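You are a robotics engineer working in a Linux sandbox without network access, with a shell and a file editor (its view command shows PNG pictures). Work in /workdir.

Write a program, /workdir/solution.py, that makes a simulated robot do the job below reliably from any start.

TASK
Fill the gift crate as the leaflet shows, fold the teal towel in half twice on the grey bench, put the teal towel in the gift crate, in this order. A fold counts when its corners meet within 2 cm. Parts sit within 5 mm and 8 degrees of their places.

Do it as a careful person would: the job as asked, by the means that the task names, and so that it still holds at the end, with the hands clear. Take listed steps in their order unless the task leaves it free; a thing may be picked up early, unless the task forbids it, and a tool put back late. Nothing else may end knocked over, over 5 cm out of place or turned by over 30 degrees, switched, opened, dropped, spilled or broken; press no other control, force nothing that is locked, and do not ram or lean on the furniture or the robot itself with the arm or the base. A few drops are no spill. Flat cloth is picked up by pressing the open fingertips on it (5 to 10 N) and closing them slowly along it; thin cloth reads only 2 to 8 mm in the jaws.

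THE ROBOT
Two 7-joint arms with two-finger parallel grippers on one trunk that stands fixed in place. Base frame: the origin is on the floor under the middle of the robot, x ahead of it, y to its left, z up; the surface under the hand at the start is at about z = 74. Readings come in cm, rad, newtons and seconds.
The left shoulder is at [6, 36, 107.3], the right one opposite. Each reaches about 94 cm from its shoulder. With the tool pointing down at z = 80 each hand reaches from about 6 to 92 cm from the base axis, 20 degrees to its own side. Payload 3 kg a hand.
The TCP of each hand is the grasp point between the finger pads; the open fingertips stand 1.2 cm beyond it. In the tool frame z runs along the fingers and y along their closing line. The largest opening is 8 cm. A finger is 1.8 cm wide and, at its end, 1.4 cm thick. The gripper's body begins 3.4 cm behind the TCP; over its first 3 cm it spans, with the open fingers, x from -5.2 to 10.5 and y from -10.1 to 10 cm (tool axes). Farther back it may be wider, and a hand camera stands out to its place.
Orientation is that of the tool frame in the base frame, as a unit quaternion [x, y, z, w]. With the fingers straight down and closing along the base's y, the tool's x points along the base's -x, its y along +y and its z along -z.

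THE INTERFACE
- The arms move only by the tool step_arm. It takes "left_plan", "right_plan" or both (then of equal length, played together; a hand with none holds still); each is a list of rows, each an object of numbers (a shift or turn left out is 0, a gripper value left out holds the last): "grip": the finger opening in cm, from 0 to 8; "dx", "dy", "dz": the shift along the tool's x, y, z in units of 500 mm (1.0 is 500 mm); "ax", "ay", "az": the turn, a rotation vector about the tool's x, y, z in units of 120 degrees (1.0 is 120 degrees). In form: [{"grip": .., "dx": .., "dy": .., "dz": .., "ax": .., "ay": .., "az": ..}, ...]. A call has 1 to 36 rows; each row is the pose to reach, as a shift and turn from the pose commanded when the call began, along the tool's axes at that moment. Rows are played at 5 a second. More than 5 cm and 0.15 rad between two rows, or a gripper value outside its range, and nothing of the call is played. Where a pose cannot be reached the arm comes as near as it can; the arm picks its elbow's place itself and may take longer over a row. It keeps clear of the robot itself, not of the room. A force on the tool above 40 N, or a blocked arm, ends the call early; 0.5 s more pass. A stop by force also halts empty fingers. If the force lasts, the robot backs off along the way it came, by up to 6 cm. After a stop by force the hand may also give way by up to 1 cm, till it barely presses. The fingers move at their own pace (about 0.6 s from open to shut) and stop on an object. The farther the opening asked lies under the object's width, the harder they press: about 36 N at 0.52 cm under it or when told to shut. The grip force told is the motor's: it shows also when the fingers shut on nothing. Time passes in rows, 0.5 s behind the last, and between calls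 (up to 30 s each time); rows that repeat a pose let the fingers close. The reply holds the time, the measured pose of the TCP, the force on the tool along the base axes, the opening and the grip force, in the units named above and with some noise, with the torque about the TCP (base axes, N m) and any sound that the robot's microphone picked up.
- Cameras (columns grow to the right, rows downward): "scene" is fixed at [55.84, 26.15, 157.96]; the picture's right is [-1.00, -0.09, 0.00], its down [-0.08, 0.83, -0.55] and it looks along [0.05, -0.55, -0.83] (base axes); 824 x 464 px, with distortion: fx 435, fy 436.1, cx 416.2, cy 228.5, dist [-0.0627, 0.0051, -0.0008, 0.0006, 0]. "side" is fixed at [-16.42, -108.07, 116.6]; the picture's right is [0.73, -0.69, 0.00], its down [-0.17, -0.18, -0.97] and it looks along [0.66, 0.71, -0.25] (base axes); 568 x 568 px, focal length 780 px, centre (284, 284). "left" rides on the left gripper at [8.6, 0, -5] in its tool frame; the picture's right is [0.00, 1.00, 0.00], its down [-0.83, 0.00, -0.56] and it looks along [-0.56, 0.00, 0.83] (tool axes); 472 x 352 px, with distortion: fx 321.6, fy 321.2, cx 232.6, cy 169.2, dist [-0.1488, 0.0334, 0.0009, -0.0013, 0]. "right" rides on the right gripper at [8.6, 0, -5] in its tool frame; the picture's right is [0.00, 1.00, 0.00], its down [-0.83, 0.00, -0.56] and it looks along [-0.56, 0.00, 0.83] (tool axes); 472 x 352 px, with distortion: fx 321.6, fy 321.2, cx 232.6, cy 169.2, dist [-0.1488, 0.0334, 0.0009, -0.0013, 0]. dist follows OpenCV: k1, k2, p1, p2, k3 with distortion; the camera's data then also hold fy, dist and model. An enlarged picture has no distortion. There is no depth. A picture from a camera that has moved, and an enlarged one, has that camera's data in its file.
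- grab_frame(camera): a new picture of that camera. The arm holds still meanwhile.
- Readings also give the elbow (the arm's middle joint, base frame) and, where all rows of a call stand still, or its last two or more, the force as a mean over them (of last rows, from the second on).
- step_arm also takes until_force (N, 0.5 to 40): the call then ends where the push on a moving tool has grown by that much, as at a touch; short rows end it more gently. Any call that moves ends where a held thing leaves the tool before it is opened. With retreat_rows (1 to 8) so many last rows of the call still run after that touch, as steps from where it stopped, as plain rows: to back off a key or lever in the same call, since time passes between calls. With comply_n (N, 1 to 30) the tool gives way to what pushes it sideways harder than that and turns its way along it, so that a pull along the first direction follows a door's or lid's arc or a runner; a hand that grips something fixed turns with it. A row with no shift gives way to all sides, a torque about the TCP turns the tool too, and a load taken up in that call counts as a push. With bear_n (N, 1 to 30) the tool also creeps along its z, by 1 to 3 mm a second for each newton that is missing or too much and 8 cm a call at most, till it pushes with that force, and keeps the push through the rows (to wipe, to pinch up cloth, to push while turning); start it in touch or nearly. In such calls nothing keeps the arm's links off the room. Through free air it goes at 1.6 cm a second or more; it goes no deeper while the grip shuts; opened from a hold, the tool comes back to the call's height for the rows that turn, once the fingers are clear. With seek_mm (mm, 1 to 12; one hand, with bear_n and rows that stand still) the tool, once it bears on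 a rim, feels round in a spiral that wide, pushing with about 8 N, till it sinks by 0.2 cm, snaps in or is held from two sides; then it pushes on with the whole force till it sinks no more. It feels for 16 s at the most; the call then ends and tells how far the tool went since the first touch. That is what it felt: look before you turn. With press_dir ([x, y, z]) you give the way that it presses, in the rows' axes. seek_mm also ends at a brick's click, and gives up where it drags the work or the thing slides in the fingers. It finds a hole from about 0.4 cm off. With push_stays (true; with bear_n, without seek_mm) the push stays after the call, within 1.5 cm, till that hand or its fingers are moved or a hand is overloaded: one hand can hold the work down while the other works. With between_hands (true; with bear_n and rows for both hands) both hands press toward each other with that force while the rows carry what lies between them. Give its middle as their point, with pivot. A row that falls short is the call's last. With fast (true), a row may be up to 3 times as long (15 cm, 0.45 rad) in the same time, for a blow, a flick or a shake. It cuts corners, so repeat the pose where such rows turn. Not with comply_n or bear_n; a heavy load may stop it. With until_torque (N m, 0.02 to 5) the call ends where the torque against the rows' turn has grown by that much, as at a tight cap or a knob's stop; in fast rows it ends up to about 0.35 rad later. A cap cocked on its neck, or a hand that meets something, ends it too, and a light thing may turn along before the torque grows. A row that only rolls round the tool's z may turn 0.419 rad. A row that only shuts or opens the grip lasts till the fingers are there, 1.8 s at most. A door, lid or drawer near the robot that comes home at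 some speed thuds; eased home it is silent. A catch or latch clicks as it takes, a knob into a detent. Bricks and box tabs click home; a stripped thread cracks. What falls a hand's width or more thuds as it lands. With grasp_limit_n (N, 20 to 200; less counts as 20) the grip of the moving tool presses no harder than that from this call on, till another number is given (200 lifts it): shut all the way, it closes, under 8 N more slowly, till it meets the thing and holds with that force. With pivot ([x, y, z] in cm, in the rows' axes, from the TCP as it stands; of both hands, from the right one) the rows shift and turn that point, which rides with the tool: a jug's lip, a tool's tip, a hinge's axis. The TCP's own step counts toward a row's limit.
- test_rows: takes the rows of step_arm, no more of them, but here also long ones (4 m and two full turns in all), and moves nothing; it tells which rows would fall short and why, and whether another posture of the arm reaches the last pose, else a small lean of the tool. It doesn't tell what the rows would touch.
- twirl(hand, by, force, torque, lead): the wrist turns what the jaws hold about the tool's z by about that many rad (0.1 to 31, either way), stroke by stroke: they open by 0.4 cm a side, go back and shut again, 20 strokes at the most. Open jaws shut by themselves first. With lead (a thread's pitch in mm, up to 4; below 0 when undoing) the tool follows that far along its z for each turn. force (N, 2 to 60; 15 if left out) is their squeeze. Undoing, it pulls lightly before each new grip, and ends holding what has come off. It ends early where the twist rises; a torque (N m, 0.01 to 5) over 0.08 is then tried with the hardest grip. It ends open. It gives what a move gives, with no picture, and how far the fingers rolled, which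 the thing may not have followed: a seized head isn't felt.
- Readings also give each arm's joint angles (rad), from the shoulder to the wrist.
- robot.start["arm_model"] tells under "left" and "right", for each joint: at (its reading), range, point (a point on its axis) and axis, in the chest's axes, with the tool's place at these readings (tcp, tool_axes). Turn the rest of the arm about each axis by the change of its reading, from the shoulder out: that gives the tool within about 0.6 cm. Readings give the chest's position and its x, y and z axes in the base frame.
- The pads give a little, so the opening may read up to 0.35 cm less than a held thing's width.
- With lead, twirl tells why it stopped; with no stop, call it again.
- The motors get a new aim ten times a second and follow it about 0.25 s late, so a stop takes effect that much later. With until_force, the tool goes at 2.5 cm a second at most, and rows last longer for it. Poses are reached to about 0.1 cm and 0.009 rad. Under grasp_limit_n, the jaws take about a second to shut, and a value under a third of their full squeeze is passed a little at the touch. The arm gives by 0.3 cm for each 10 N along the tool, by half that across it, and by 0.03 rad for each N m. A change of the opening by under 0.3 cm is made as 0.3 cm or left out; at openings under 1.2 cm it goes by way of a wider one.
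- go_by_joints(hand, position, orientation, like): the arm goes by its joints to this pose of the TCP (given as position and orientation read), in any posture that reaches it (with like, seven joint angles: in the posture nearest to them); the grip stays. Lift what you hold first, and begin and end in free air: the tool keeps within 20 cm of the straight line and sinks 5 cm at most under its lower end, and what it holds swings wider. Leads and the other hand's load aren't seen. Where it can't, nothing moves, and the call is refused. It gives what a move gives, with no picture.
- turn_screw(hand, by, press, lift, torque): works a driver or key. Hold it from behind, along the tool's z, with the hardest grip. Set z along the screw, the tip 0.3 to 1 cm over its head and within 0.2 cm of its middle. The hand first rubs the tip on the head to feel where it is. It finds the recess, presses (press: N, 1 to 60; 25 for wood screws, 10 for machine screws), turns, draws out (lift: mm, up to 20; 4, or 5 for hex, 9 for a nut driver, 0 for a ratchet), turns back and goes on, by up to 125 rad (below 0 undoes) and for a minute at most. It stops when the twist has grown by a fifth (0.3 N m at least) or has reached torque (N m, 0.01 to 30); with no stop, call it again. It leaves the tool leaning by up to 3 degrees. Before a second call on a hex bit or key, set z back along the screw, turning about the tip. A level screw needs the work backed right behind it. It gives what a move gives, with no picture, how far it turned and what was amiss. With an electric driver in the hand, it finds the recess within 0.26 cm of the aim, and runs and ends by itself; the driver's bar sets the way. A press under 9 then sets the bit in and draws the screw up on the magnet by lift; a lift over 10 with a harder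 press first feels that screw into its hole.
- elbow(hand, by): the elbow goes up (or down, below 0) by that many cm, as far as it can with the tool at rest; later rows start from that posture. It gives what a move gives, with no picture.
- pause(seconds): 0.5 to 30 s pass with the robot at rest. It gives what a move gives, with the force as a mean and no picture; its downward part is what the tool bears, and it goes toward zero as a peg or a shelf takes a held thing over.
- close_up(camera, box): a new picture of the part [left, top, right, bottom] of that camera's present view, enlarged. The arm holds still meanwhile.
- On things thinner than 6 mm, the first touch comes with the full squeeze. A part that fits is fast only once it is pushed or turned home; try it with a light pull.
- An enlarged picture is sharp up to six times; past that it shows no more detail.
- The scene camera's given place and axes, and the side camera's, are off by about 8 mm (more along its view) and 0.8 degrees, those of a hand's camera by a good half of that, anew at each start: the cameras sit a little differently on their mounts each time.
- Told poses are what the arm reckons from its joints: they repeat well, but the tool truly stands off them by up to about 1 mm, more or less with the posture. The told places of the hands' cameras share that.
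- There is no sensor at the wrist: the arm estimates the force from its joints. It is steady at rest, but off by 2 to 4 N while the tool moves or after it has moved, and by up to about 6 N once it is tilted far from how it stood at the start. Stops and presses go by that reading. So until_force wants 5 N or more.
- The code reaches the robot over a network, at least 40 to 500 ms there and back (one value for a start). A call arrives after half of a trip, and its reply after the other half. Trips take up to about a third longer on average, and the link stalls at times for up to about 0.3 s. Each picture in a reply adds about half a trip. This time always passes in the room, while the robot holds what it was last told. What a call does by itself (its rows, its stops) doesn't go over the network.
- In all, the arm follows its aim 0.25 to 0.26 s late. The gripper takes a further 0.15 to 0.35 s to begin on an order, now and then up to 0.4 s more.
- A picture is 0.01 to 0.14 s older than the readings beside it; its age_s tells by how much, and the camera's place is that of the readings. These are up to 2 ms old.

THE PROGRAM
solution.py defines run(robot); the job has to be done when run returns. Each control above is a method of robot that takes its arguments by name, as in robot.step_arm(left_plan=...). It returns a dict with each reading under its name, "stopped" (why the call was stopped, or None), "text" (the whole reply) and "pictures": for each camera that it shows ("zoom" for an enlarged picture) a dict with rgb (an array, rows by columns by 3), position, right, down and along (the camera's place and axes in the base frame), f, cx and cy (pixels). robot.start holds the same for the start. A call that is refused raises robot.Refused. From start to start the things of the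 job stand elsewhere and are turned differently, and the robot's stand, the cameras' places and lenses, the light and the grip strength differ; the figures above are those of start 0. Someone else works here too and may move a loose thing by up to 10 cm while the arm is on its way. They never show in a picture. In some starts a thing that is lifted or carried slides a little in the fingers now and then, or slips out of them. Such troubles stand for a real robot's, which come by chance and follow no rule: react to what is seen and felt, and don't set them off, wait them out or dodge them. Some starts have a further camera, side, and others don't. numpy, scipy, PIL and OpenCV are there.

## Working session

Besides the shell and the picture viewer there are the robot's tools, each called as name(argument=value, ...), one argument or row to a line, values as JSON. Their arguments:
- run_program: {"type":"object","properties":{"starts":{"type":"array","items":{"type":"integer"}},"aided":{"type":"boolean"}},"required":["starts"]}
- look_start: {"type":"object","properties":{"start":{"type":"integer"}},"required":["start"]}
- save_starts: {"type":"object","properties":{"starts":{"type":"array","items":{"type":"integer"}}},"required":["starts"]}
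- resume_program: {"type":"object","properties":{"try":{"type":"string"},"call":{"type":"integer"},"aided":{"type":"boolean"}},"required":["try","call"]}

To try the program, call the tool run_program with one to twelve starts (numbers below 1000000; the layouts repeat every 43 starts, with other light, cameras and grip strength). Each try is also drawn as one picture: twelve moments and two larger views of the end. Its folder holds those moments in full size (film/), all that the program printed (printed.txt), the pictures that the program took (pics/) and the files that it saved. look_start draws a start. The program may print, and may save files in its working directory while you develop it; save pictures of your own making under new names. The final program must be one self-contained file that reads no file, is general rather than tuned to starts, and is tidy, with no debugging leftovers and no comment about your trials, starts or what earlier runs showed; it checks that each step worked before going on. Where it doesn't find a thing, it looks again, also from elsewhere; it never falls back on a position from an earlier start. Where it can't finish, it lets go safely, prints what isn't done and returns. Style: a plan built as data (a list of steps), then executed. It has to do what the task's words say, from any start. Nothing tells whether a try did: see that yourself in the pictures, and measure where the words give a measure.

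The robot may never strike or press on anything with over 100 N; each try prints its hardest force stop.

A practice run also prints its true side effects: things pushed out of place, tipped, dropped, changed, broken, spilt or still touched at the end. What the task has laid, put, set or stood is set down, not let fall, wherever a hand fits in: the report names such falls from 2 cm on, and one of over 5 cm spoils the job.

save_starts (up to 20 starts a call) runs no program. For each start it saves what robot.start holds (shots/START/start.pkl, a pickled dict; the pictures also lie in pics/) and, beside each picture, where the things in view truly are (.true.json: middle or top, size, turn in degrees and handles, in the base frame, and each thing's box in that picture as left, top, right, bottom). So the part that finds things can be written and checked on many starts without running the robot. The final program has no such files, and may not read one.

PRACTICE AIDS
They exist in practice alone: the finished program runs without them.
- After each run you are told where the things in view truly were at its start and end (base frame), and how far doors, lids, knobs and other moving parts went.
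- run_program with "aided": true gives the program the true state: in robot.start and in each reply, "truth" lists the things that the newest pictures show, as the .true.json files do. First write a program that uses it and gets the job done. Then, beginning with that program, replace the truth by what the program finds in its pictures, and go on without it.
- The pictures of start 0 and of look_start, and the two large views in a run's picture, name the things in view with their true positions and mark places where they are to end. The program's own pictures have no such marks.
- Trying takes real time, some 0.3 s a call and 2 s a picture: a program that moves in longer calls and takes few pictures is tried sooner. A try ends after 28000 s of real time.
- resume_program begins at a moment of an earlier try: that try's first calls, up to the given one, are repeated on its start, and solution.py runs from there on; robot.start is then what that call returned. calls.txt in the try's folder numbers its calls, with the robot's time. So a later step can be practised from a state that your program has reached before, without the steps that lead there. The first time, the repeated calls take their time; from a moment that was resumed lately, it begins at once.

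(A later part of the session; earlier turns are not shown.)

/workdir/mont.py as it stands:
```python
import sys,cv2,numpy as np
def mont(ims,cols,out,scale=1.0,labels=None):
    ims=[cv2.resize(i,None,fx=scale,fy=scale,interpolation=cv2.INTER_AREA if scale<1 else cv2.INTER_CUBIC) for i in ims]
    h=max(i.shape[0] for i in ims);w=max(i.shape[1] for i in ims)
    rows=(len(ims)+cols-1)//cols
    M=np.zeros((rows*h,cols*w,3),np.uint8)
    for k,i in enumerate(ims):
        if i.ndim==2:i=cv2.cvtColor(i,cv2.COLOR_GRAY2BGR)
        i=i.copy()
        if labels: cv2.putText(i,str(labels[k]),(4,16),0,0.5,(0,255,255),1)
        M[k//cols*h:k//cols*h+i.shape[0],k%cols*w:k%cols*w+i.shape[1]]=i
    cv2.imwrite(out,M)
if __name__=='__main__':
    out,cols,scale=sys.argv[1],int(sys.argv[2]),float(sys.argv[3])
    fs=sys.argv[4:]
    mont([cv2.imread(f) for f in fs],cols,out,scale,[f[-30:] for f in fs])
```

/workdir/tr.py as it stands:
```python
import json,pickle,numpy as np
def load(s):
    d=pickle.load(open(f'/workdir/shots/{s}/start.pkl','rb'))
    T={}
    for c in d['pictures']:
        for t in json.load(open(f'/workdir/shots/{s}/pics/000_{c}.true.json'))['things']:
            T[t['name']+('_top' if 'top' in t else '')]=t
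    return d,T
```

View /workdir/v/a.png

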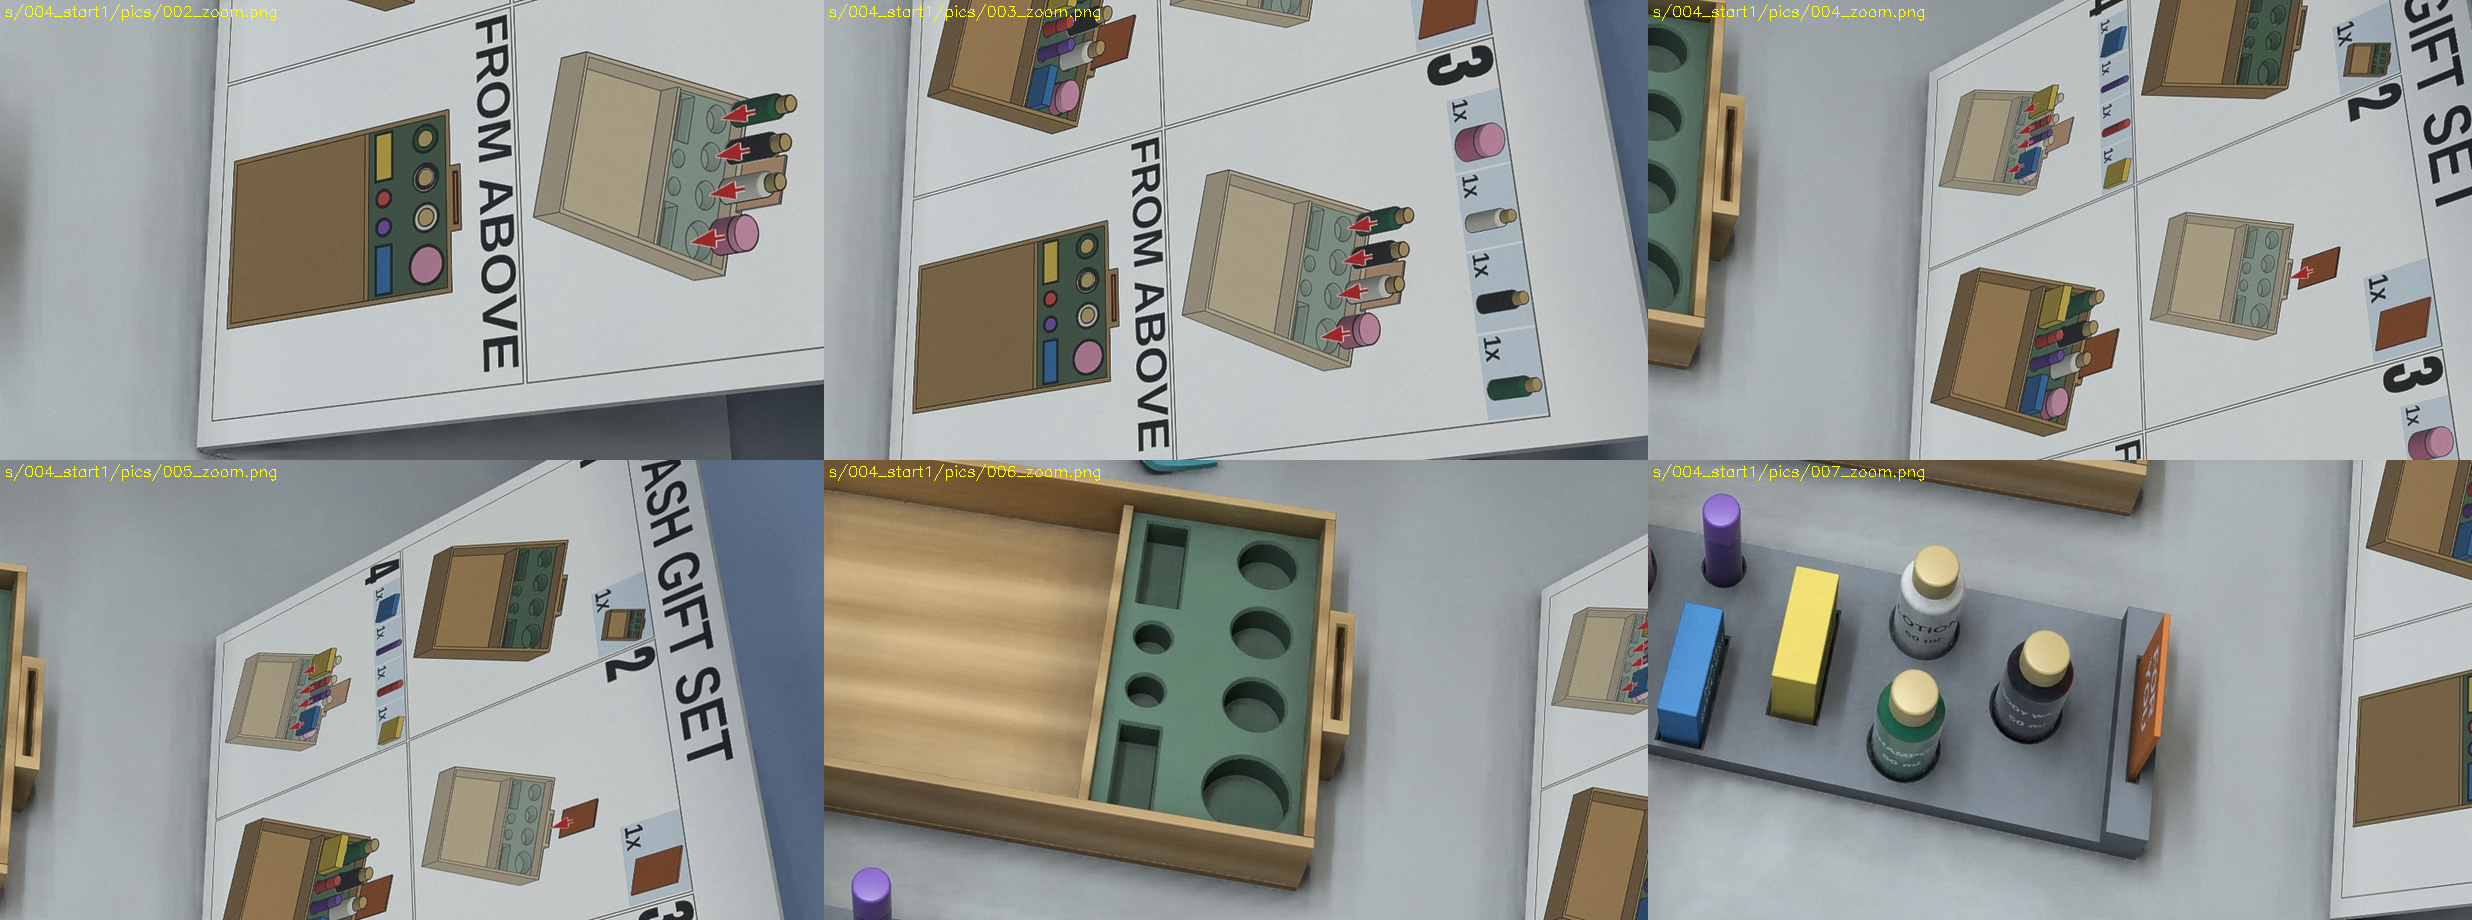

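```bash
cd /workdir; mkdir -p dev
cat > dev/x0.py <<'E'
import numpy as np, pickle, cv2, time
from scipy.spatial.transform import Rotation as Rot, Slerp
DOWN=np.diag([-1.,1,-1])
def rz(a): return Rot.from_euler('z',a,degrees=True).as_matrix()
def ry(a): return Rot.from_euler('y',a,degrees=True).as_matrix()
def rx(a): return Rot.from_euler('x',a,degrees=True).as_matrix()
def ori(yaw=0,pitch=0,roll=0):
    # pitch>0: fingers point away from the camera side (forward)
    return rz(yaw)@ry(-pitch)@rx(roll)@DOWN
class B:
    def __init__(s,robot):
        s.r=robot; s.st=dict(robot.start); s.log=[]; s.t0=time.time()
    def upd(s,r):
        s.st.update({k:v for k,v in r.items()}); return r
    def pose(s,h): return np.array(s.st[h+'_position']),Rot.from_quat(s.st[h+'_orientation']).as_matrix()
    def path(s,h,wps,step,astep=0.13):
        p,R=s.pose(h); out=[]
        for w in wps:
            q=np.array(w[0],float); Q=R if w[1] is None else w[1]
            rv=Rot.from_matrix(R.T@Q).as_rotvec()
            n=int(max(1,np.ceil(np.linalg.norm(q-p)/step),np.ceil(np.linalg.norm(rv)/astep)))
            for i in range(1,n+1): out.append((p+(q-p)*i/n,R@Rot.from_rotvec(rv*i/n).as_matrix(),w[2] if len(w)>2 else None))
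            p,R=q,Q
        return out
    def rows(s,h,ps,base=None):
        p,R=base or s.pose(h); rows=[]
        for q,Q,g in ps:
            d=R.T@(q-p)/50; a=Rot.from_matrix(R.T@Q).as_rotvec()/np.radians(120)
            row=dict(dx=d[0],dy=d[1],dz=d[2],ax=a[0],ay=a[1],az=a[2])
            if g is not None: row['grip']=g
            rows.append({k:float(v) for k,v in row.items()})
        return rows
    def play(s,P,**kw):
        n=max(len(v) for v in P.values())
        base={h:s.pose(h) for h in P}
        for i in range(0,n,36):
            a={}
            for h,v in P.items():
                v=v+[v[-1]]*(n-len(v)); ch=v[i:i+36]
                a[h+'_plan']=s.rows(h,ch,base[h]); base[h]=ch[-1][:2]
            r=s.upd(s.r.step_arm(**a,**kw))
            if r['stopped']: print('STOP',r['stopped']); break
        return r
    def go(s,h,*wps,step=4,**kw): return s.play({h:s.path(h,wps,step)},**kw)
    def grip(s,h,g,n=1,**kw):
        w=s.st[h+'_width']
        return s.upd(s.r.step_arm(**{h+'_plan':[{'grip':float(np.clip(w+(g-w)*(i+1)/n,0,8))} for i in range(n)]},**kw))
    def pic(s,c,box=None,tag=''):
        r=s.r.grab_frame(camera=c) if box is None else s.r.close_up(camera=c,box=[int(b) for b in box])
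        p=list(r['pictures'].values())[0]; s.st['truth']=r.get('truth')
        s.log.append(dict(cam=c,tag=tag,pic=p,truth=r.get('truth'),st={k:v for k,v in s.st.items() if k not in('pictures','text','truth','arm_model')}))
        return p
    def T(s,n):
        for t in s.st.get('truth') or []:
            if t['name']==n and 'top' not in t: return t
    def say(s,h,tag=''):
        print(tag,h,'t',s.st['time'],'real %.0f'%(time.time()-s.t0),s.st[h+'_position'],'F',s.st[h+'_wrist_force'],'w',s.st[h+'_width'],s.st[h+'_finger_force'])
    def tw(s,tag=''):
        t=s.T('teal towel'); print(tag,t and (t['own_corners'],t['lies_open'],t['top_z'])); return t
    def save(s): pickle.dump(s.log,open('log.pkl','wb'))
def proj(p,X):
    d=np.atleast_2d(X)-p['position']; z=d@p['along']; x=d@p['right']/z; y=d@p['down']/z
    if 'dist' in p:
        r2=x*x+y*y; k=1+p['dist'][0]*r2+p['dist'][1]*r2*r2; x=x*k; y=y*k
    return np.c_[p['cx']+p['f']*x,p['cy']+p['f']*y]
E
cat > dev/e1.py <<'E'
def run(robot):
    b=B(robot); S=robot.start['pictures']
    c=np.array(b.T('gift crate')['centre']); h=np.array(b.T('toiletries holder')['centre'])
    t=b.tw(); tip=np.array(t['own_corners'][3]); mid=np.array(t['centre'])
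    # gripper shape from the side camera
    for yaw in (0,-44,46):
        b.go('right',([45,-50,96],ori(yaw),8 if yaw==0 else 3))
        u=proj(S['side'],[45,-50,101])[0]
        b.pic('side',[u[0]-125,u[1]-125,u[0]+125,u[1]+125],'hand')
    b.say('right')
    for p,o in (([c[0]+12,c[1],92],ori(0,-20)),([c[0]+6,c[1],96],ori(0)),([c[0]+10,c[1],98],ori(0,-34)),([h[0]+8,h[1],104],ori(0,-34)),([h[0]-2,h[1],98],ori(0))):
        b.go('right',(p,o,8)); b.pic('right',tag='view'); b.say('right')
    b.go('right',([40,-45,105],ori(0)))
    b.go('left',([mid[0]+8,mid[1],100],ori(0,-34))); b.pic('left'); b.pic('left',[120,50,360,290])
    d=mid-tip; d[2]=0; d/=np.linalg.norm(d); g=tip+2.0*d
    yaw=np.degrees(np.arctan2(-d[1],-d[0]))
    b.go('left',([g[0],g[1],86],ori(yaw),4.0)); b.go('left',([g[0],g[1],77],ori(yaw))); b.pic('left'); b.say('left')
    b.go('left',([g[0],g[1],74],None),until_force=6,step=0.5); b.say('left','touch')
    r=b.upd(robot.step_arm(left_plan=[{'grip':4.0}]*3+[{'grip':4-0.5*i} for i in range(1,9)]+[{'grip':0}]*2,bear_n=7)); print(r['text']); b.say('left','pinch')
    b.pic('left')
    b.go('left',([g[0],g[1],82],None),step=2); b.say('left'); b.pic('left'); b.pic('scene'); b.tw()
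    b.go('left',([mid[0],mid[1]+6,100],None),([55,10,125],ori(0)),step=3); b.say('left'); b.pic('left'); b.pic('side'); b.pic('scene'); b.tw()
    b.upd(robot.pause(seconds=3)); b.pic('side'); b.tw(); b.say('left')
    b.save()
E
cat dev/x0.py dev/e1.py > solution.py
```

```text
(no output)
```

run_program(
  starts=[1],
  aided=true,
)

```text
start 1: the program ran to its end; ended at 55 s after 35 calls; force stops 0; side effects: face towel is still touched; picture: runs/005_start1/film.png
truly, at the start (base frame, cm): gift crate middle [62.8, -23.6, 76.5], turned -91.0 degrees; small shampoo bottle middle [67.9, -50.3, 78.8], turned -92.0 degrees; small body wash bottle middle [73.7, -47.4, 78.8], turned -92.0 degrees; small lotion bottle middle [68.1, -43.9, 78.8], turned -92.0 degrees; hand cream jar middle [51.4, -43.8, 76.6], turned -92.0 degrees; guest soap carton middle [62.3, -46.9, 77.5], turned -92.0 degrees; lip balm middle [46.3, -38.5, 77.3], turned -130.0 degrees; scent roller middle [57.3, -42.5, 78.4], turned -92.0 degrees; nail brush carton middle [57.0, -49.2, 77.0], turned -92.0 degrees; gift card middle [79.0, -47.6, 78.9], turned -92.0 degrees; teal towel middle [62.0, 3.0, 76.3], its own corners [[55.3, 0.0, 76.5], [60.5, 7.3, 74.3], [55.0, 5.0, 74.3], [72.1, -6.2, 74.3]], 24% lying open; grey bench top [83.5, -38.5, 74.0], turned -90.0 degrees; gift crate top [56.3, -23.5, 74.6], turned -91.0 degrees; toiletries holder middle [64.2, -47.0, 75.7], turned -92.0 degrees
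truly, at the end (base frame, cm): gift crate middle [62.8, -23.6, 76.5], turned -91.0 degrees; small shampoo bottle middle [67.9, -50.3, 78.8], turned -92.0 degrees; small body wash bottle middle [73.7, -47.4, 78.8], turned -92.0 degrees; small lotion bottle middle [68.1, -43.9, 78.8], turned -92.0 degrees; hand cream jar middle [51.4, -43.8, 76.6], turned -92.0 degrees; guest soap carton middle [62.3, -46.9, 77.5], turned -92.0 degrees; lip balm middle [46.3, -38.5, 77.3], turned -130.0 degrees; scent roller middle [57.3, -42.5, 78.4], turned -92.0 degrees; nail brush carton middle [57.0, -49.2, 77.0], turned -92.0 degrees; gift card middle [79.0, -47.6, 78.9], turned -92.0 degrees; teal towel middle [53.4, 10.7, 104.8], its own corners [[54.8, 8.4, 99.2], [51.0, 12.2, 85.3], [55.4, 12.4, 97.5], [56.7, 10.9, 123.3]], 16% lying open; grey bench top [83.5, -38.5, 74.0], turned -90.0 degrees; gift crate top [56.3, -23.5, 74.6], turned -91.0 degrees; toiletries holder middle [64.2, -47.0, 75.7], turned -92.0 degrees
 ([[55.3, 0.0, 76.5], [60.5, 7.3, 74.3], [55.0, 5.0, 74.3], [72.1, -6.2, 74.3]], 0.24, 80.4)
 right t 7.3 real 5 [44.98, -49.96, 95.97] F [0.6, -1.2, 0.7] w 2.96 0.0
 right t 10.6 real 7 [74.98, -23.76, 92.05] F [-1.5, -0.7, 3.2] w 7.97 0.0
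 right t 12.5 real 9 [68.83, -23.63, 95.91] F [0.3, -0.8, -0.8] w 7.97 0.1
 right t 15.0 real 11 [72.53, -23.56, 97.92] F [0.5, -0.4, 1.4] w 7.97 0.0
 right t 17.4 real 12 [72.12, -38.11, 101.63] F [-1.7, -0.1, 2.5] w 7.97 0.1
 right t 20.2 real 14 [62.16, -46.96, 97.98] F [-0.5, 0.9, 1.2] w 7.97 0.0
 left t 29.3 real 20 [70.67, -4.92, 77.12] F [-1.1, -0.3, 0.1] w 4.0 0.0
STOP stopped in row 5 (left hand): the force on the tool changed by as much as was asked; the commanded pose now lies on the row's line, as far along as the tool got
touch left t 31.7 real 23 [70.64, -4.84, 75.61] F [-0.1, -0.6, 2.3] w 4.0 0.1
time: 41.3
left_position: [70.69, -4.99, 75.62]
left_orientation: [0.363, 0.932, -0.001, 0.005]
left_wrist_force: [-1.0, -3.1, 6.7]
left_mean force: [-1.21, -2.28, 6.74]
left_moment: [0.08, 0.01, 0.01]
left_width: 0.45
left_finger_force: 11.1
left_joint angles: [0.501, 1.14, 0.101, 1.089, -0.117, 0.908, -0.127]
left_elbow: [33.79, 19.81, 112.99]
right_position: [40.03, -45.09, 105.02]
right_orientation: [0.0, 1.0, -0.002, -0.002]
right_wrist_force: [0.4, 1.2, 2.2]
right_mean force: [0.41, 1.19, 2.21]
right_moment: [-0.17, 0.03, -0.2]
right_width: 7.97
right_finger_force: 0.1
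right_joint angles: [-0.185, -0.592, -0.072, 2.695, -0.051, 1.042, -0.218]
right_elbow: [-4.69, -34.6, 138.11]
left joints allow a turn about the tool's z of: [3.84, -2.443]
chest position: [0.0, -0.01, 107.3]
chest axes: [[1.0, 0.0, 0.0002], [0.0, 1.0, 0.0], [-0.0002, 0.0, 1.0]]
pinch left t 41.3 real 37 [70.69, -4.99, 75.62] F [-1.0, -3.1, 6.7] w 0.45 11.1
 left t 43.5 real 41 [70.61, -4.7, 81.41] F [0.9, -0.4, 0.1] w 0.43 9.1
 ([[55.2, 0.0, 76.5], [60.5, 7.3, 74.3], [55.0, 5.0, 74.3], [72.5, -5.4, 79.9]], 0.23, 82.6)
 left t 48.9 real 50 [55.12, 10.13, 125.13] F [0.4, -0.9, -1.1] w 0.42 9.2
 ([[55.1, 8.2, 99.2], [50.6, 12.7, 85.3], [56.0, 12.2, 97.4], [56.7, 10.9, 123.2]], 0.17, 124.8)
 ([[54.6, 8.5, 99.2], [51.3, 12.4, 85.3], [55.2, 12.5, 97.5], [56.7, 10.9, 123.3]], 0.16, 124.8)
 left t 54.1 real 59 [55.14, 10.13, 125.1] F [0.2, -0.9, -0.8] w 0.42 8.7
```

```bash
cd /workdir; d=$(ls -d runs/* | tail -1); echo $d; cat $d/printed.txt; ls $d $d/pics | grep -v json
```

```text
runs/005_start1
 ([[55.3, 0.0, 76.5], [60.5, 7.3, 74.3], [55.0, 5.0, 74.3], [72.1, -6.2, 74.3]], 0.24, 80.4)
 right t 7.3 real 5 [44.98, -49.96, 95.97] F [0.6, -1.2, 0.7] w 2.96 0.0
 right t 10.6 real 7 [74.98, -23.76, 92.05] F [-1.5, -0.7, 3.2] w 7.97 0.0
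 right t 12.5 real 9 [68.83, -23.63, 95.91] F [0.3, -0.8, -0.8] w 7.97 0.1
 right t 15.0 real 11 [72.53, -23.56, 97.92] F [0.5, -0.4, 1.4] w 7.97 0.0
 right t 17.4 real 12 [72.12, -38.11, 101.63] F [-1.7, -0.1, 2.5] w 7.97 0.1
 right t 20.2 real 14 [62.16, -46.96, 97.98] F [-0.5, 0.9, 1.2] w 7.97 0.0
 left t 29.3 real 20 [70.67, -4.92, 77.12] F [-1.1, -0.3, 0.1] w 4.0 0.0
STOP stopped in row 5 (left hand): the force on the tool changed by as much as was asked; the commanded pose now lies on the row's line, as far along as the tool got
touch left t 31.7 real 23 [70.64, -4.84, 75.61] F [-0.1, -0.6, 2.3] w 4.0 0.1
time: 41.3
left_position: [70.69, -4.99, 75.62]
left_orientation: [0.363, 0.932, -0.001, 0.005]
left_wrist_force: [-1.0, -3.1, 6.7]
left_mean force: [-1.21, -2.28, 6.74]
left_moment: [0.08, 0.01, 0.01]
left_width: 0.45
left_finger_force: 11.1
left_joint angles: [0.501, 1.14, 0.101, 1.089, -0.117, 0.908, -0.127]
left_elbow: [33.79, 19.81, 112.99]
right_position: [40.03, -45.09, 105.02]
right_orientation: [0.0, 1.0, -0.002, -0.002]
right_wrist_force: [0.4, 1.2, 2.2]
right_mean force: [0.41, 1.19, 2.21]
right_moment: [-0.17, 0.03, -0.2]
right_width: 7.97
right_finger_force: 0.1
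right_joint angles: [-0.185, -0.592, -0.072, 2.695, -0.051, 1.042, -0.218]
right_elbow: [-4.69, -34.6, 138.11]
left joints allow a turn about the tool's z of: [3.84, -2.443]
chest position: [0.0, -0.01, 107.3]
chest axes: [[1.0, 0.0, 0.0002], [0.0, 1.0, 0.0], [-0.0002, 0.0, 1.0]]
pinch left t 41.3 real 37 [70.69, -4.99, 75.62] F [-1.0, -3.1, 6.7] w 0.45 11.1
 left t 43.5 real 41 [70.61, -4.7, 81.41] F [0.9, -0.4, 0.1] w 0.43 9.1
 ([[55.2, 0.0, 76.5], [60.5, 7.3, 74.3], [55.0, 5.0, 74.3], [72.5, -5.4, 79.9]], 0.23, 82.6)
 left t 48.9 real 50 [55.12, 10.13, 125.13] F [0.4, -0.9, -1.1] w 0.42 9.2
 ([[55.1, 8.2, 99.2], [50.6, 12.7, 85.3], [56.0, 12.2, 97.4], [56.7, 10.9, 123.2]], 0.17, 124.8)
 ([[54.6, 8.5, 99.2], [51.3, 12.4, 85.3], [55.2, 12.5, 97.5], [56.7, 10.9, 123.3]], 0.16, 124.8)
 left t 54.1 real 59 [55.14, 10.13, 125.1] F [0.2, -0.9, -0.8] w 0.42 8.7
runs/005_start1:
calls.txt
film
film.png
log.pkl
pics
printed.txt
solution.py

runs/005_start1/pics:
000_left.png
000_right.png
000_scene.png
000_side.png
002_zoom.png
004_zoom.png
007_zoom.png
009_right.png
012_right.png
014_right.png
016_right.png
019_right.png
023_left.png
024_zoom.png
027_left.png
032_left.png
034_left.png
035_scene.png
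037_left.png
038_side.png
040_scene.png
042_side.png
```

```bash
cd /workdir; P=runs/005_start1/pics; python3 mont.py v/a.png 3 0.9 $P/002_zoom.png $P/004_zoom.png $P/007_zoom.png;  python3 mont.py v/b.png 4 1 $P/{009,012,014,019}_right.png $P/024_zoom.png $P/{027,032,034}_left.png; python3 mont.py v/c.png 2 1 $P/040_scene.png $P/042_side.png
```

```text
(no output)
```

View /workdir/v/a.png

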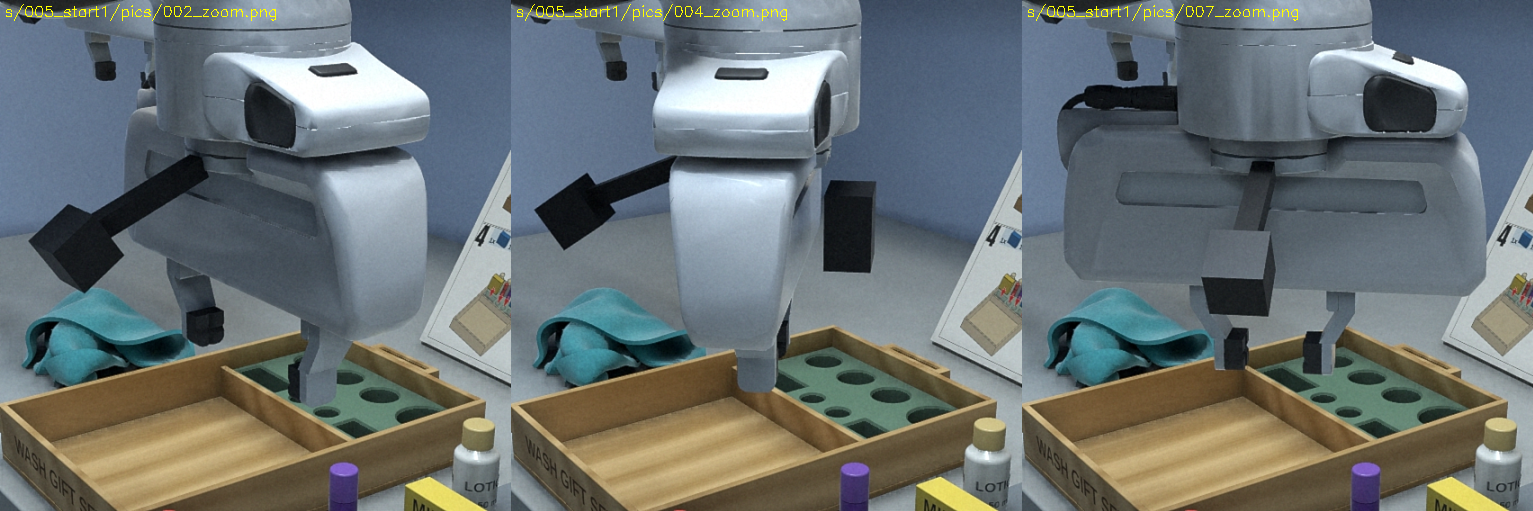

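View /workdir/v/b.png

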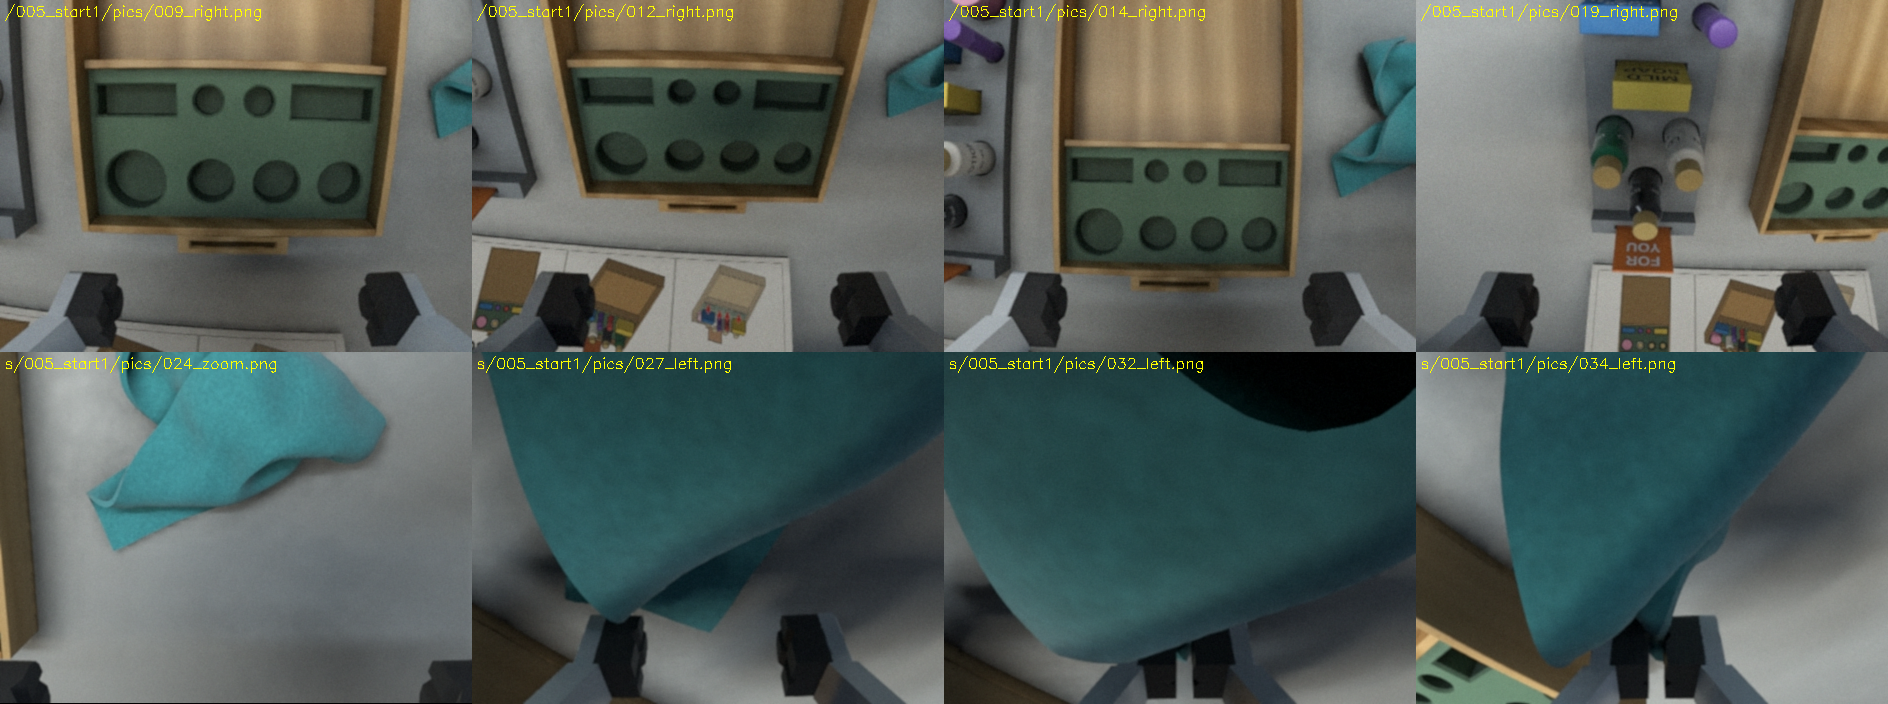

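View /workdir/v/c.png

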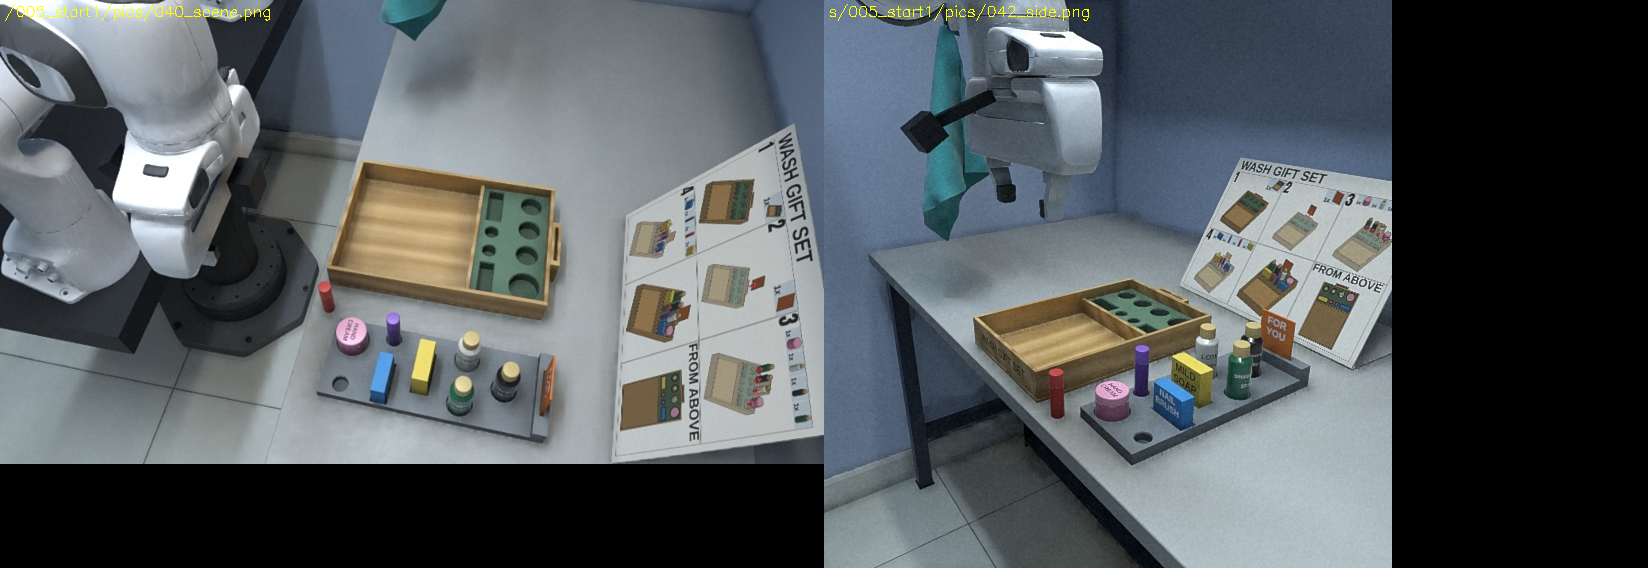

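```bash
cd /workdir
cat > dev/e2.py <<'E'
def run(robot):
    b=B(robot)
    b.go('left',([52,6,122],ori(0)))
    b.go('right',([44,-28,100],ori(75,56)))
    ims=[]
    for yaw in (-90,-45,0,45,90,135):
        b.go('left',([52,6,122],ori(yaw))); b.pic('right',[100,0,372,352],'hang'); b.tw(yaw)
    b.go('left',([52,6,122],ori(0)))
    b.go('right',([40,-45,105],ori(0)))
    b.go('left',([68,38,117],ori(45)),step=3)
    b.go('left',([68,38,111],None),([60,22,96],None),([52,4,84],None),([49,-2,77],None),step=2)
    b.grip('left',3); b.go('left',([49,-2,90],None),([66,14,112],ori(0,-34),8)); b.pic('left'); b.tw(); b.pic('scene')
    b.save()
E
cat dev/x0.py dev/e2.py > solution.py; tail -3 runs/005_start1/calls.txt
```

```text
33 50.1 s grab_frame
34 54.1 s pause
35 54.4 s grab_frame
```

resume_program(
  try="005_start1",
  call=34,
  aided=true,
)

```text
start 1: the program ran to its end; ended at 103 s after 22 calls; force stops 0; side effects: none; picture: runs/006_start1/film.png
truly, at the start (base frame, cm): gift crate middle [62.8, -23.6, 76.5], turned -91.0 degrees; small shampoo bottle middle [67.9, -50.3, 78.8], turned -92.0 degrees; small body wash bottle middle [73.7, -47.4, 78.8], turned -92.0 degrees; small lotion bottle middle [68.1, -43.9, 78.8], turned -92.0 degrees; hand cream jar middle [51.4, -43.8, 76.6], turned -92.0 degrees; guest soap carton middle [62.3, -46.9, 77.5], turned -92.0 degrees; lip balm middle [46.3, -38.5, 77.3], turned -130.0 degrees; scent roller middle [57.3, -42.5, 78.4], turned -92.0 degrees; nail brush carton middle [57.0, -49.2, 77.0], turned -92.0 degrees; gift card middle [79.0, -47.6, 78.9], turned -92.0 degrees; teal towel middle [62.0, 3.0, 76.3], its own corners [[55.3, 0.0, 76.5], [60.5, 7.3, 74.3], [55.0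, 5.0, 74.3], [72.1, -6.2, 74.3]], 24% lying open; grey bench top [83.5, -38.5, 74.0], turned -90.0 degrees; gift crate top [56.3, -23.5, 74.6], turned -91.0 degrees; toiletries holder middle [64.2, -47.0, 75.7], turned -92.0 degrees
truly, at the end (base frame, cm): gift crate middle [62.8, -23.6, 76.5], turned -91.0 degrees; small shampoo bottle middle [67.9, -50.3, 78.8], turned -92.0 degrees; small body wash bottle middle [73.7, -47.4, 78.8], turned -92.0 degrees; small lotion bottle middle [68.1, -43.9, 78.8], turned -92.0 degrees; hand cream jar middle [51.4, -43.8, 76.6], turned -92.0 degrees; guest soap carton middle [62.3, -46.9, 77.5], turned -92.0 degrees; lip balm middle [46.3, -38.5, 77.3], turned -130.0 degrees; scent roller middle [57.3, -42.5, 78.4], turned -92.0 degrees; nail brush carton middle [57.0, -49.2, 77.0], turned -92.0 degrees; gift card middle [79.0, -47.6, 78.9], turned -92.0 degrees; teal towel middle [54.2, 13.7, 75.0], its own corners [[62.8, 16.5, 75.8], [58.8, 32.1, 74.7], [57.1, 21.0, 74.8], [46.9, -5.9, 76.1]], 47% lying open; grey bench top [83.5, -38.5, 74.0], turned -90.0 degrees; gift crate top [56.3, -23.5, 74.6], turned -91.0 degrees; toiletries holder middle [64.2, -47.0, 75.7], turned -92.0 degrees
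-90 ([[49.3, 6.1, 96.0], [52.9, 10.2, 82.1], [54.0, 5.7, 94.4], [52.8, 4.4, 120.1]], 0.16, 121.6)
-45 ([[50.5, 4.5, 96.0], [50.4, 10.0, 82.0], [54.3, 8.3, 94.3], [53.7, 5.5, 119.9]], 0.15, 121.6)
0 ([[52.0, 3.3, 96.1], [47.7, 7.3, 82.0], [51.2, 9.0, 94.1], [53.4, 6.8, 119.8]], 0.16, 121.6)
45 ([[54.0, 6.7, 95.8], [50.5, 2.0, 82.0], [47.8, 4.9, 94.3], [52.3, 7.5, 119.8]], 0.16, 121.6)
90 ([[53.8, 7.7, 96.0], [53.1, 0.9, 82.0], [49.2, 3.3, 94.2], [51.1, 7.1, 119.9]], 0.16, 121.6)
135 ([[52.1, 8.2, 96.1], [55.8, 3.4, 82.0], [51.9, 1.9, 94.3], [50.4, 6.2, 119.9]], 0.15, 121.6)
 ([[62.8, 16.5, 75.8], [58.8, 32.1, 74.7], [57.1, 21.0, 74.8], [46.9, -5.9, 76.1]], 0.47, 77.6)
```

```bash
cd /workdir; cat > last.sh <<'E'
ls -d /workdir/runs/* | tail -1
E
chmod +x last.sh; d=$(./last.sh); python3 mont.py v/a.png 4 1 $(ls $d/pics/*zoom.png | tail -6) $(ls $d/pics/*left.png | tail -1)
```

```text
(no output)
```

View /workdir/v/a.png

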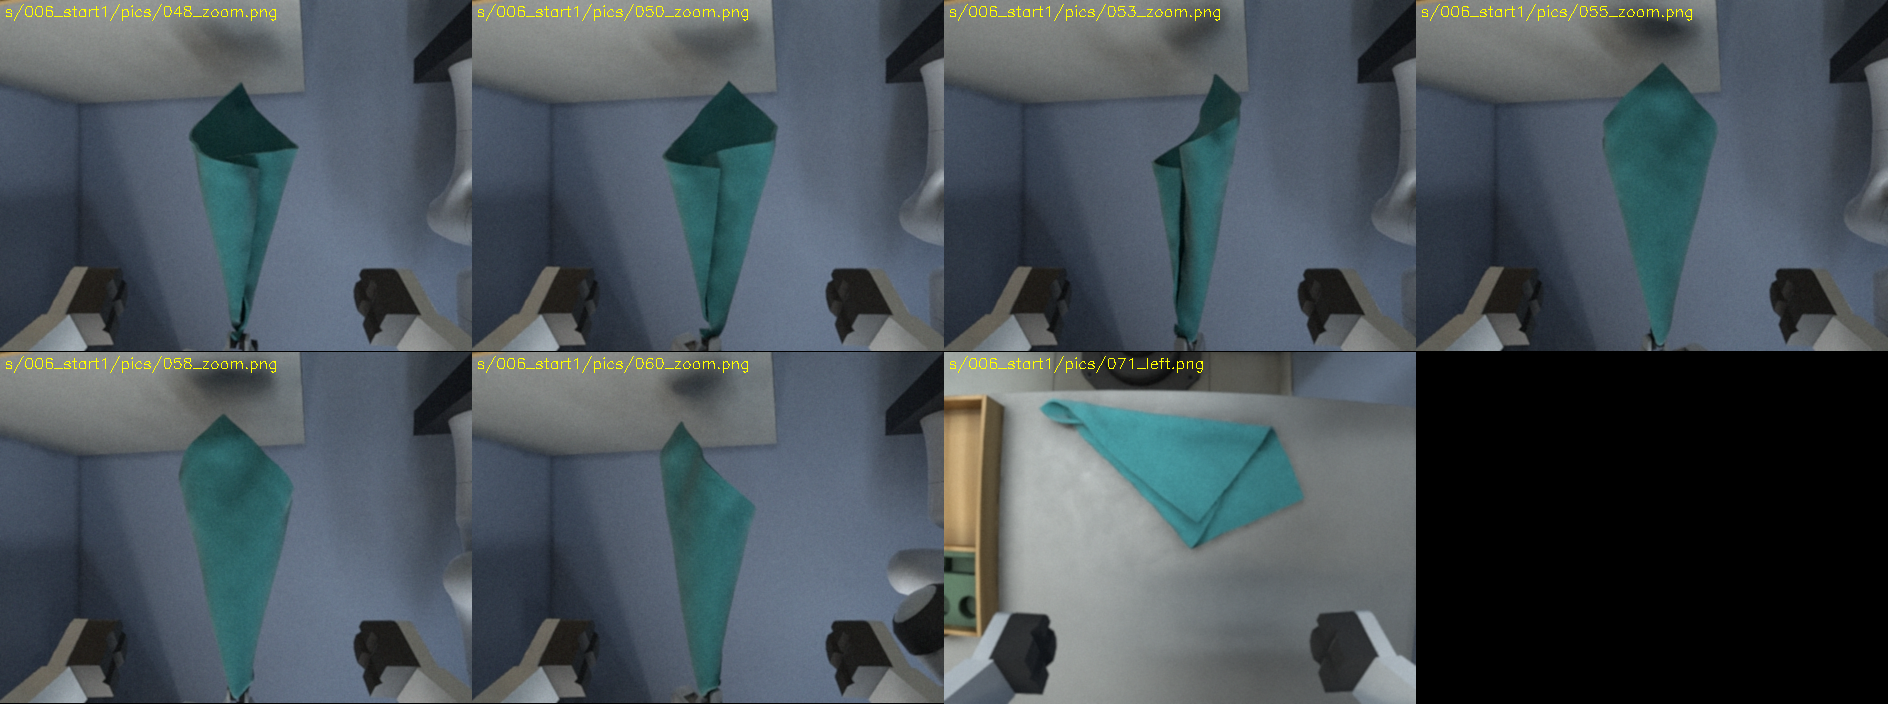

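```bash
cd /workdir; cat >> dev/x0.py <<'E'
def yaw_of(d): return np.degrees(np.arctan2(d[1],d[0]))
def wrap(a,m=360): return (a+m/2)%m-m/2
def pinch(b,h,g,yaw,op=3.0,F=6,n=6,z0=78):
    o=ori(yaw)
    b.go(h,([g[0],g[1],84],o,op),([g[0],g[1],z0],o))
    b.go(h,([g[0],g[1],74.3],o),until_force=5,step=0.5)
    z=b.st[h+'_position'][2]
    r=b.upd(b.r.step_arm(**{h+'_plan':[{'grip':op}]*2+[{'grip':op-op*i/n} for i in range(1,n+1)]+[{'grip':0}]*2},bear_n=F))
    b.say(h,'pinch z%.2f'%z)
def top(b,x,y,h='left',z=108,tag='top'):
    p,_=b.pose(h)
    b.go(h,([p[0],p[1],max(p[2],88)],None),([x+10.5,y,z],ori(0,-34),8)); b.pic(h,tag=tag); return b.tw(tag)
E
sed -i "s/print('STOP',r\['stopped'\])/print('STOP',r['stopped'][:70])/" dev/x0.py
cat > dev/e3.py <<'E'
def run(robot):
    b=B(robot); b.pic('left'); t=b.tw()
    for k in (2,0):
        C=np.array(t['own_corners'])[:,:2]
        A,Cc,X=C[3],C[1],C[k]
        ax=(Cc-A)/np.linalg.norm(Cc-A); n=np.array([-ax[1],ax[0]])
        if k==0: n=-n
        goal=(A+Cc)/2+n*19.8
        ea=(A-X)/np.linalg.norm(A-X); eb=np.array([-ea[1],ea[0]]); eb*=np.sign(eb@n)
        d=(ea+eb)/np.sqrt(2); g=X+3.0*d
        yaw=wrap(yaw_of(d),180)
        pinch(b,'left',g,yaw,op=2.0,F=5)
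        b.go('left',([g[0],g[1],80],None),step=1.5); b.pic('left'); b.pic('scene',[400,0,720,180]); b.tw('up')
        e=goal-n*3
        b.go('left',([*(g+e)/2,86],None),([*e,77],None),step=2); b.pic('scene',[400,0,720,180]); b.say('left')
        b.grip('left',3)
        t=top(b,56,14)
    b.save()
E
cat dev/x0.py dev/e3.py > solution.py; tail -3 runs/006_start1/calls.txt
```

```text
54 102.1 s step_arm
55 102.4 s grab_frame
56 102.9 s grab_frame
```

```bash
cd /workdir; sed -i 's/e=goal-n\*3/e=goal-n*3; e[0]=max(e[0],45)/' dev/e3.py; cat dev/x0.py dev/e3.py > solution.py
```

```text
(no output)
```

resume_program(
  try="006_start1",
  call=56,
  aided=true,
)

```text
start 1: the program ran to its end; ended at 150 s after 23 calls; force stops 0; side effects: none; picture: runs/007_start1/film.png
truly, at the start (base frame, cm): gift crate middle [62.8, -23.6, 76.5], turned -91.0 degrees; small shampoo bottle middle [67.9, -50.3, 78.8], turned -92.0 degrees; small body wash bottle middle [73.7, -47.4, 78.8], turned -92.0 degrees; small lotion bottle middle [68.1, -43.9, 78.8], turned -92.0 degrees; hand cream jar middle [51.4, -43.8, 76.6], turned -92.0 degrees; guest soap carton middle [62.3, -46.9, 77.5], turned -92.0 degrees; lip balm middle [46.3, -38.5, 77.3], turned -130.0 degrees; scent roller middle [57.3, -42.5, 78.4], turned -92.0 degrees; nail brush carton middle [57.0, -49.2, 77.0], turned -92.0 degrees; gift card middle [79.0, -47.6, 78.9], turned -92.0 degrees; teal towel middle [62.0, 3.0, 76.3], its own corners [[55.3, 0.0, 76.5], [60.5, 7.3, 74.3], [55.0, 5.0, 74.3], [72.1, -6.2, 74.3]], 24% lying open; grey bench top [83.5, -38.5, 74.0], turned -90.0 degrees; gift crate top [56.3, -23.5, 74.6], turned -91.0 degrees; toiletries holder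 middle [64.2, -47.0, 75.7], turned -92.0 degrees
truly, at the end (base frame, cm): gift crate middle [62.8, -23.6, 76.5], turned -91.0 degrees; small shampoo bottle middle [67.9, -50.3, 78.8], turned -92.0 degrees; small body wash bottle middle [73.7, -47.4, 78.8], turned -92.0 degrees; small lotion bottle middle [68.1, -43.9, 78.8], turned -92.0 degrees; hand cream jar middle [51.4, -43.8, 76.6], turned -92.0 degrees; guest soap carton middle [62.3, -46.9, 77.5], turned -92.0 degrees; lip balm middle [46.3, -38.5, 77.3], turned -130.0 degrees; scent roller middle [57.3, -42.5, 78.4], turned -92.0 degrees; nail brush carton middle [57.0, -49.2, 77.0], turned -92.0 degrees; gift card middle [79.0, -47.6, 78.9], turned -92.0 degrees; teal towel middle [61.4, 12.2, 75.1], its own corners [[69.6, 12.3, 77.2], [72.1, 25.2, 74.6], [68.0, 17.2, 76.6], [48.4, -3.3, 76.3]], 44% lying open; grey bench top [83.5, -38.5, 74.0], turned -90.0 degrees; gift crate top [56.3, -23.5, 74.6], turned -91.0 degrees; toiletries holder middle [64.2, -47.0, 75.7], turned -92.0 degrees
 ([[62.8, 16.5, 75.8], [58.8, 32.1, 74.7], [57.1, 21.0, 74.8], [46.9, -5.9, 76.1]], 0.47, 77.6)
STOP stopped in row 6 (left hand): the force on the tool changed by as much
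pinch z76.17 left t 113.1 real 11 [54.32, 19.72, 76.0] F [0.8, -2.5, 4.4] w 0.0 29.9
up ([[62.6, 17.1, 75.6], [58.7, 32.2, 74.6], [57.2, 21.3, 74.8], [47.5, -5.6, 76.2]], 0.47, 77.4)
 left t 118.3 real 17 [44.95, 18.13, 77.04] F [-0.1, -0.6, 2.3] w 0.0 29.2
top ([[62.6, 17.1, 75.6], [58.7, 32.2, 74.6], [57.2, 21.3, 74.8], [47.5, -5.6, 76.2]], 0.47, 77.4)
STOP stopped in row 7 (left hand): the force on the tool changed by as much
pinch z76.06 left t 139.1 real 35 [63.28, 14.2, 76.01] F [-2.4, -1.0, 5.1] w 0.46 12.0
up ([[62.0, 17.2, 79.5], [59.1, 32.2, 74.7], [58.4, 21.2, 75.2], [48.1, -5.5, 76.0]], 0.46, 79.5)
 left t 144.1 real 45 [69.26, 8.53, 77.08] F [-1.5, -1.9, 1.5] w 0.4 9.0
top ([[69.6, 12.3, 77.2], [72.1, 25.2, 74.6], [68.0, 17.2, 76.6], [48.4, -3.3, 76.3]], 0.44, 77.3)
```

```bash
cd /workdir; d=$(./last.sh); python3 mont.py v/a.png 4 0.8 $(ls $d/pics/*.png | tail -8)
```

```text
(no output)
```

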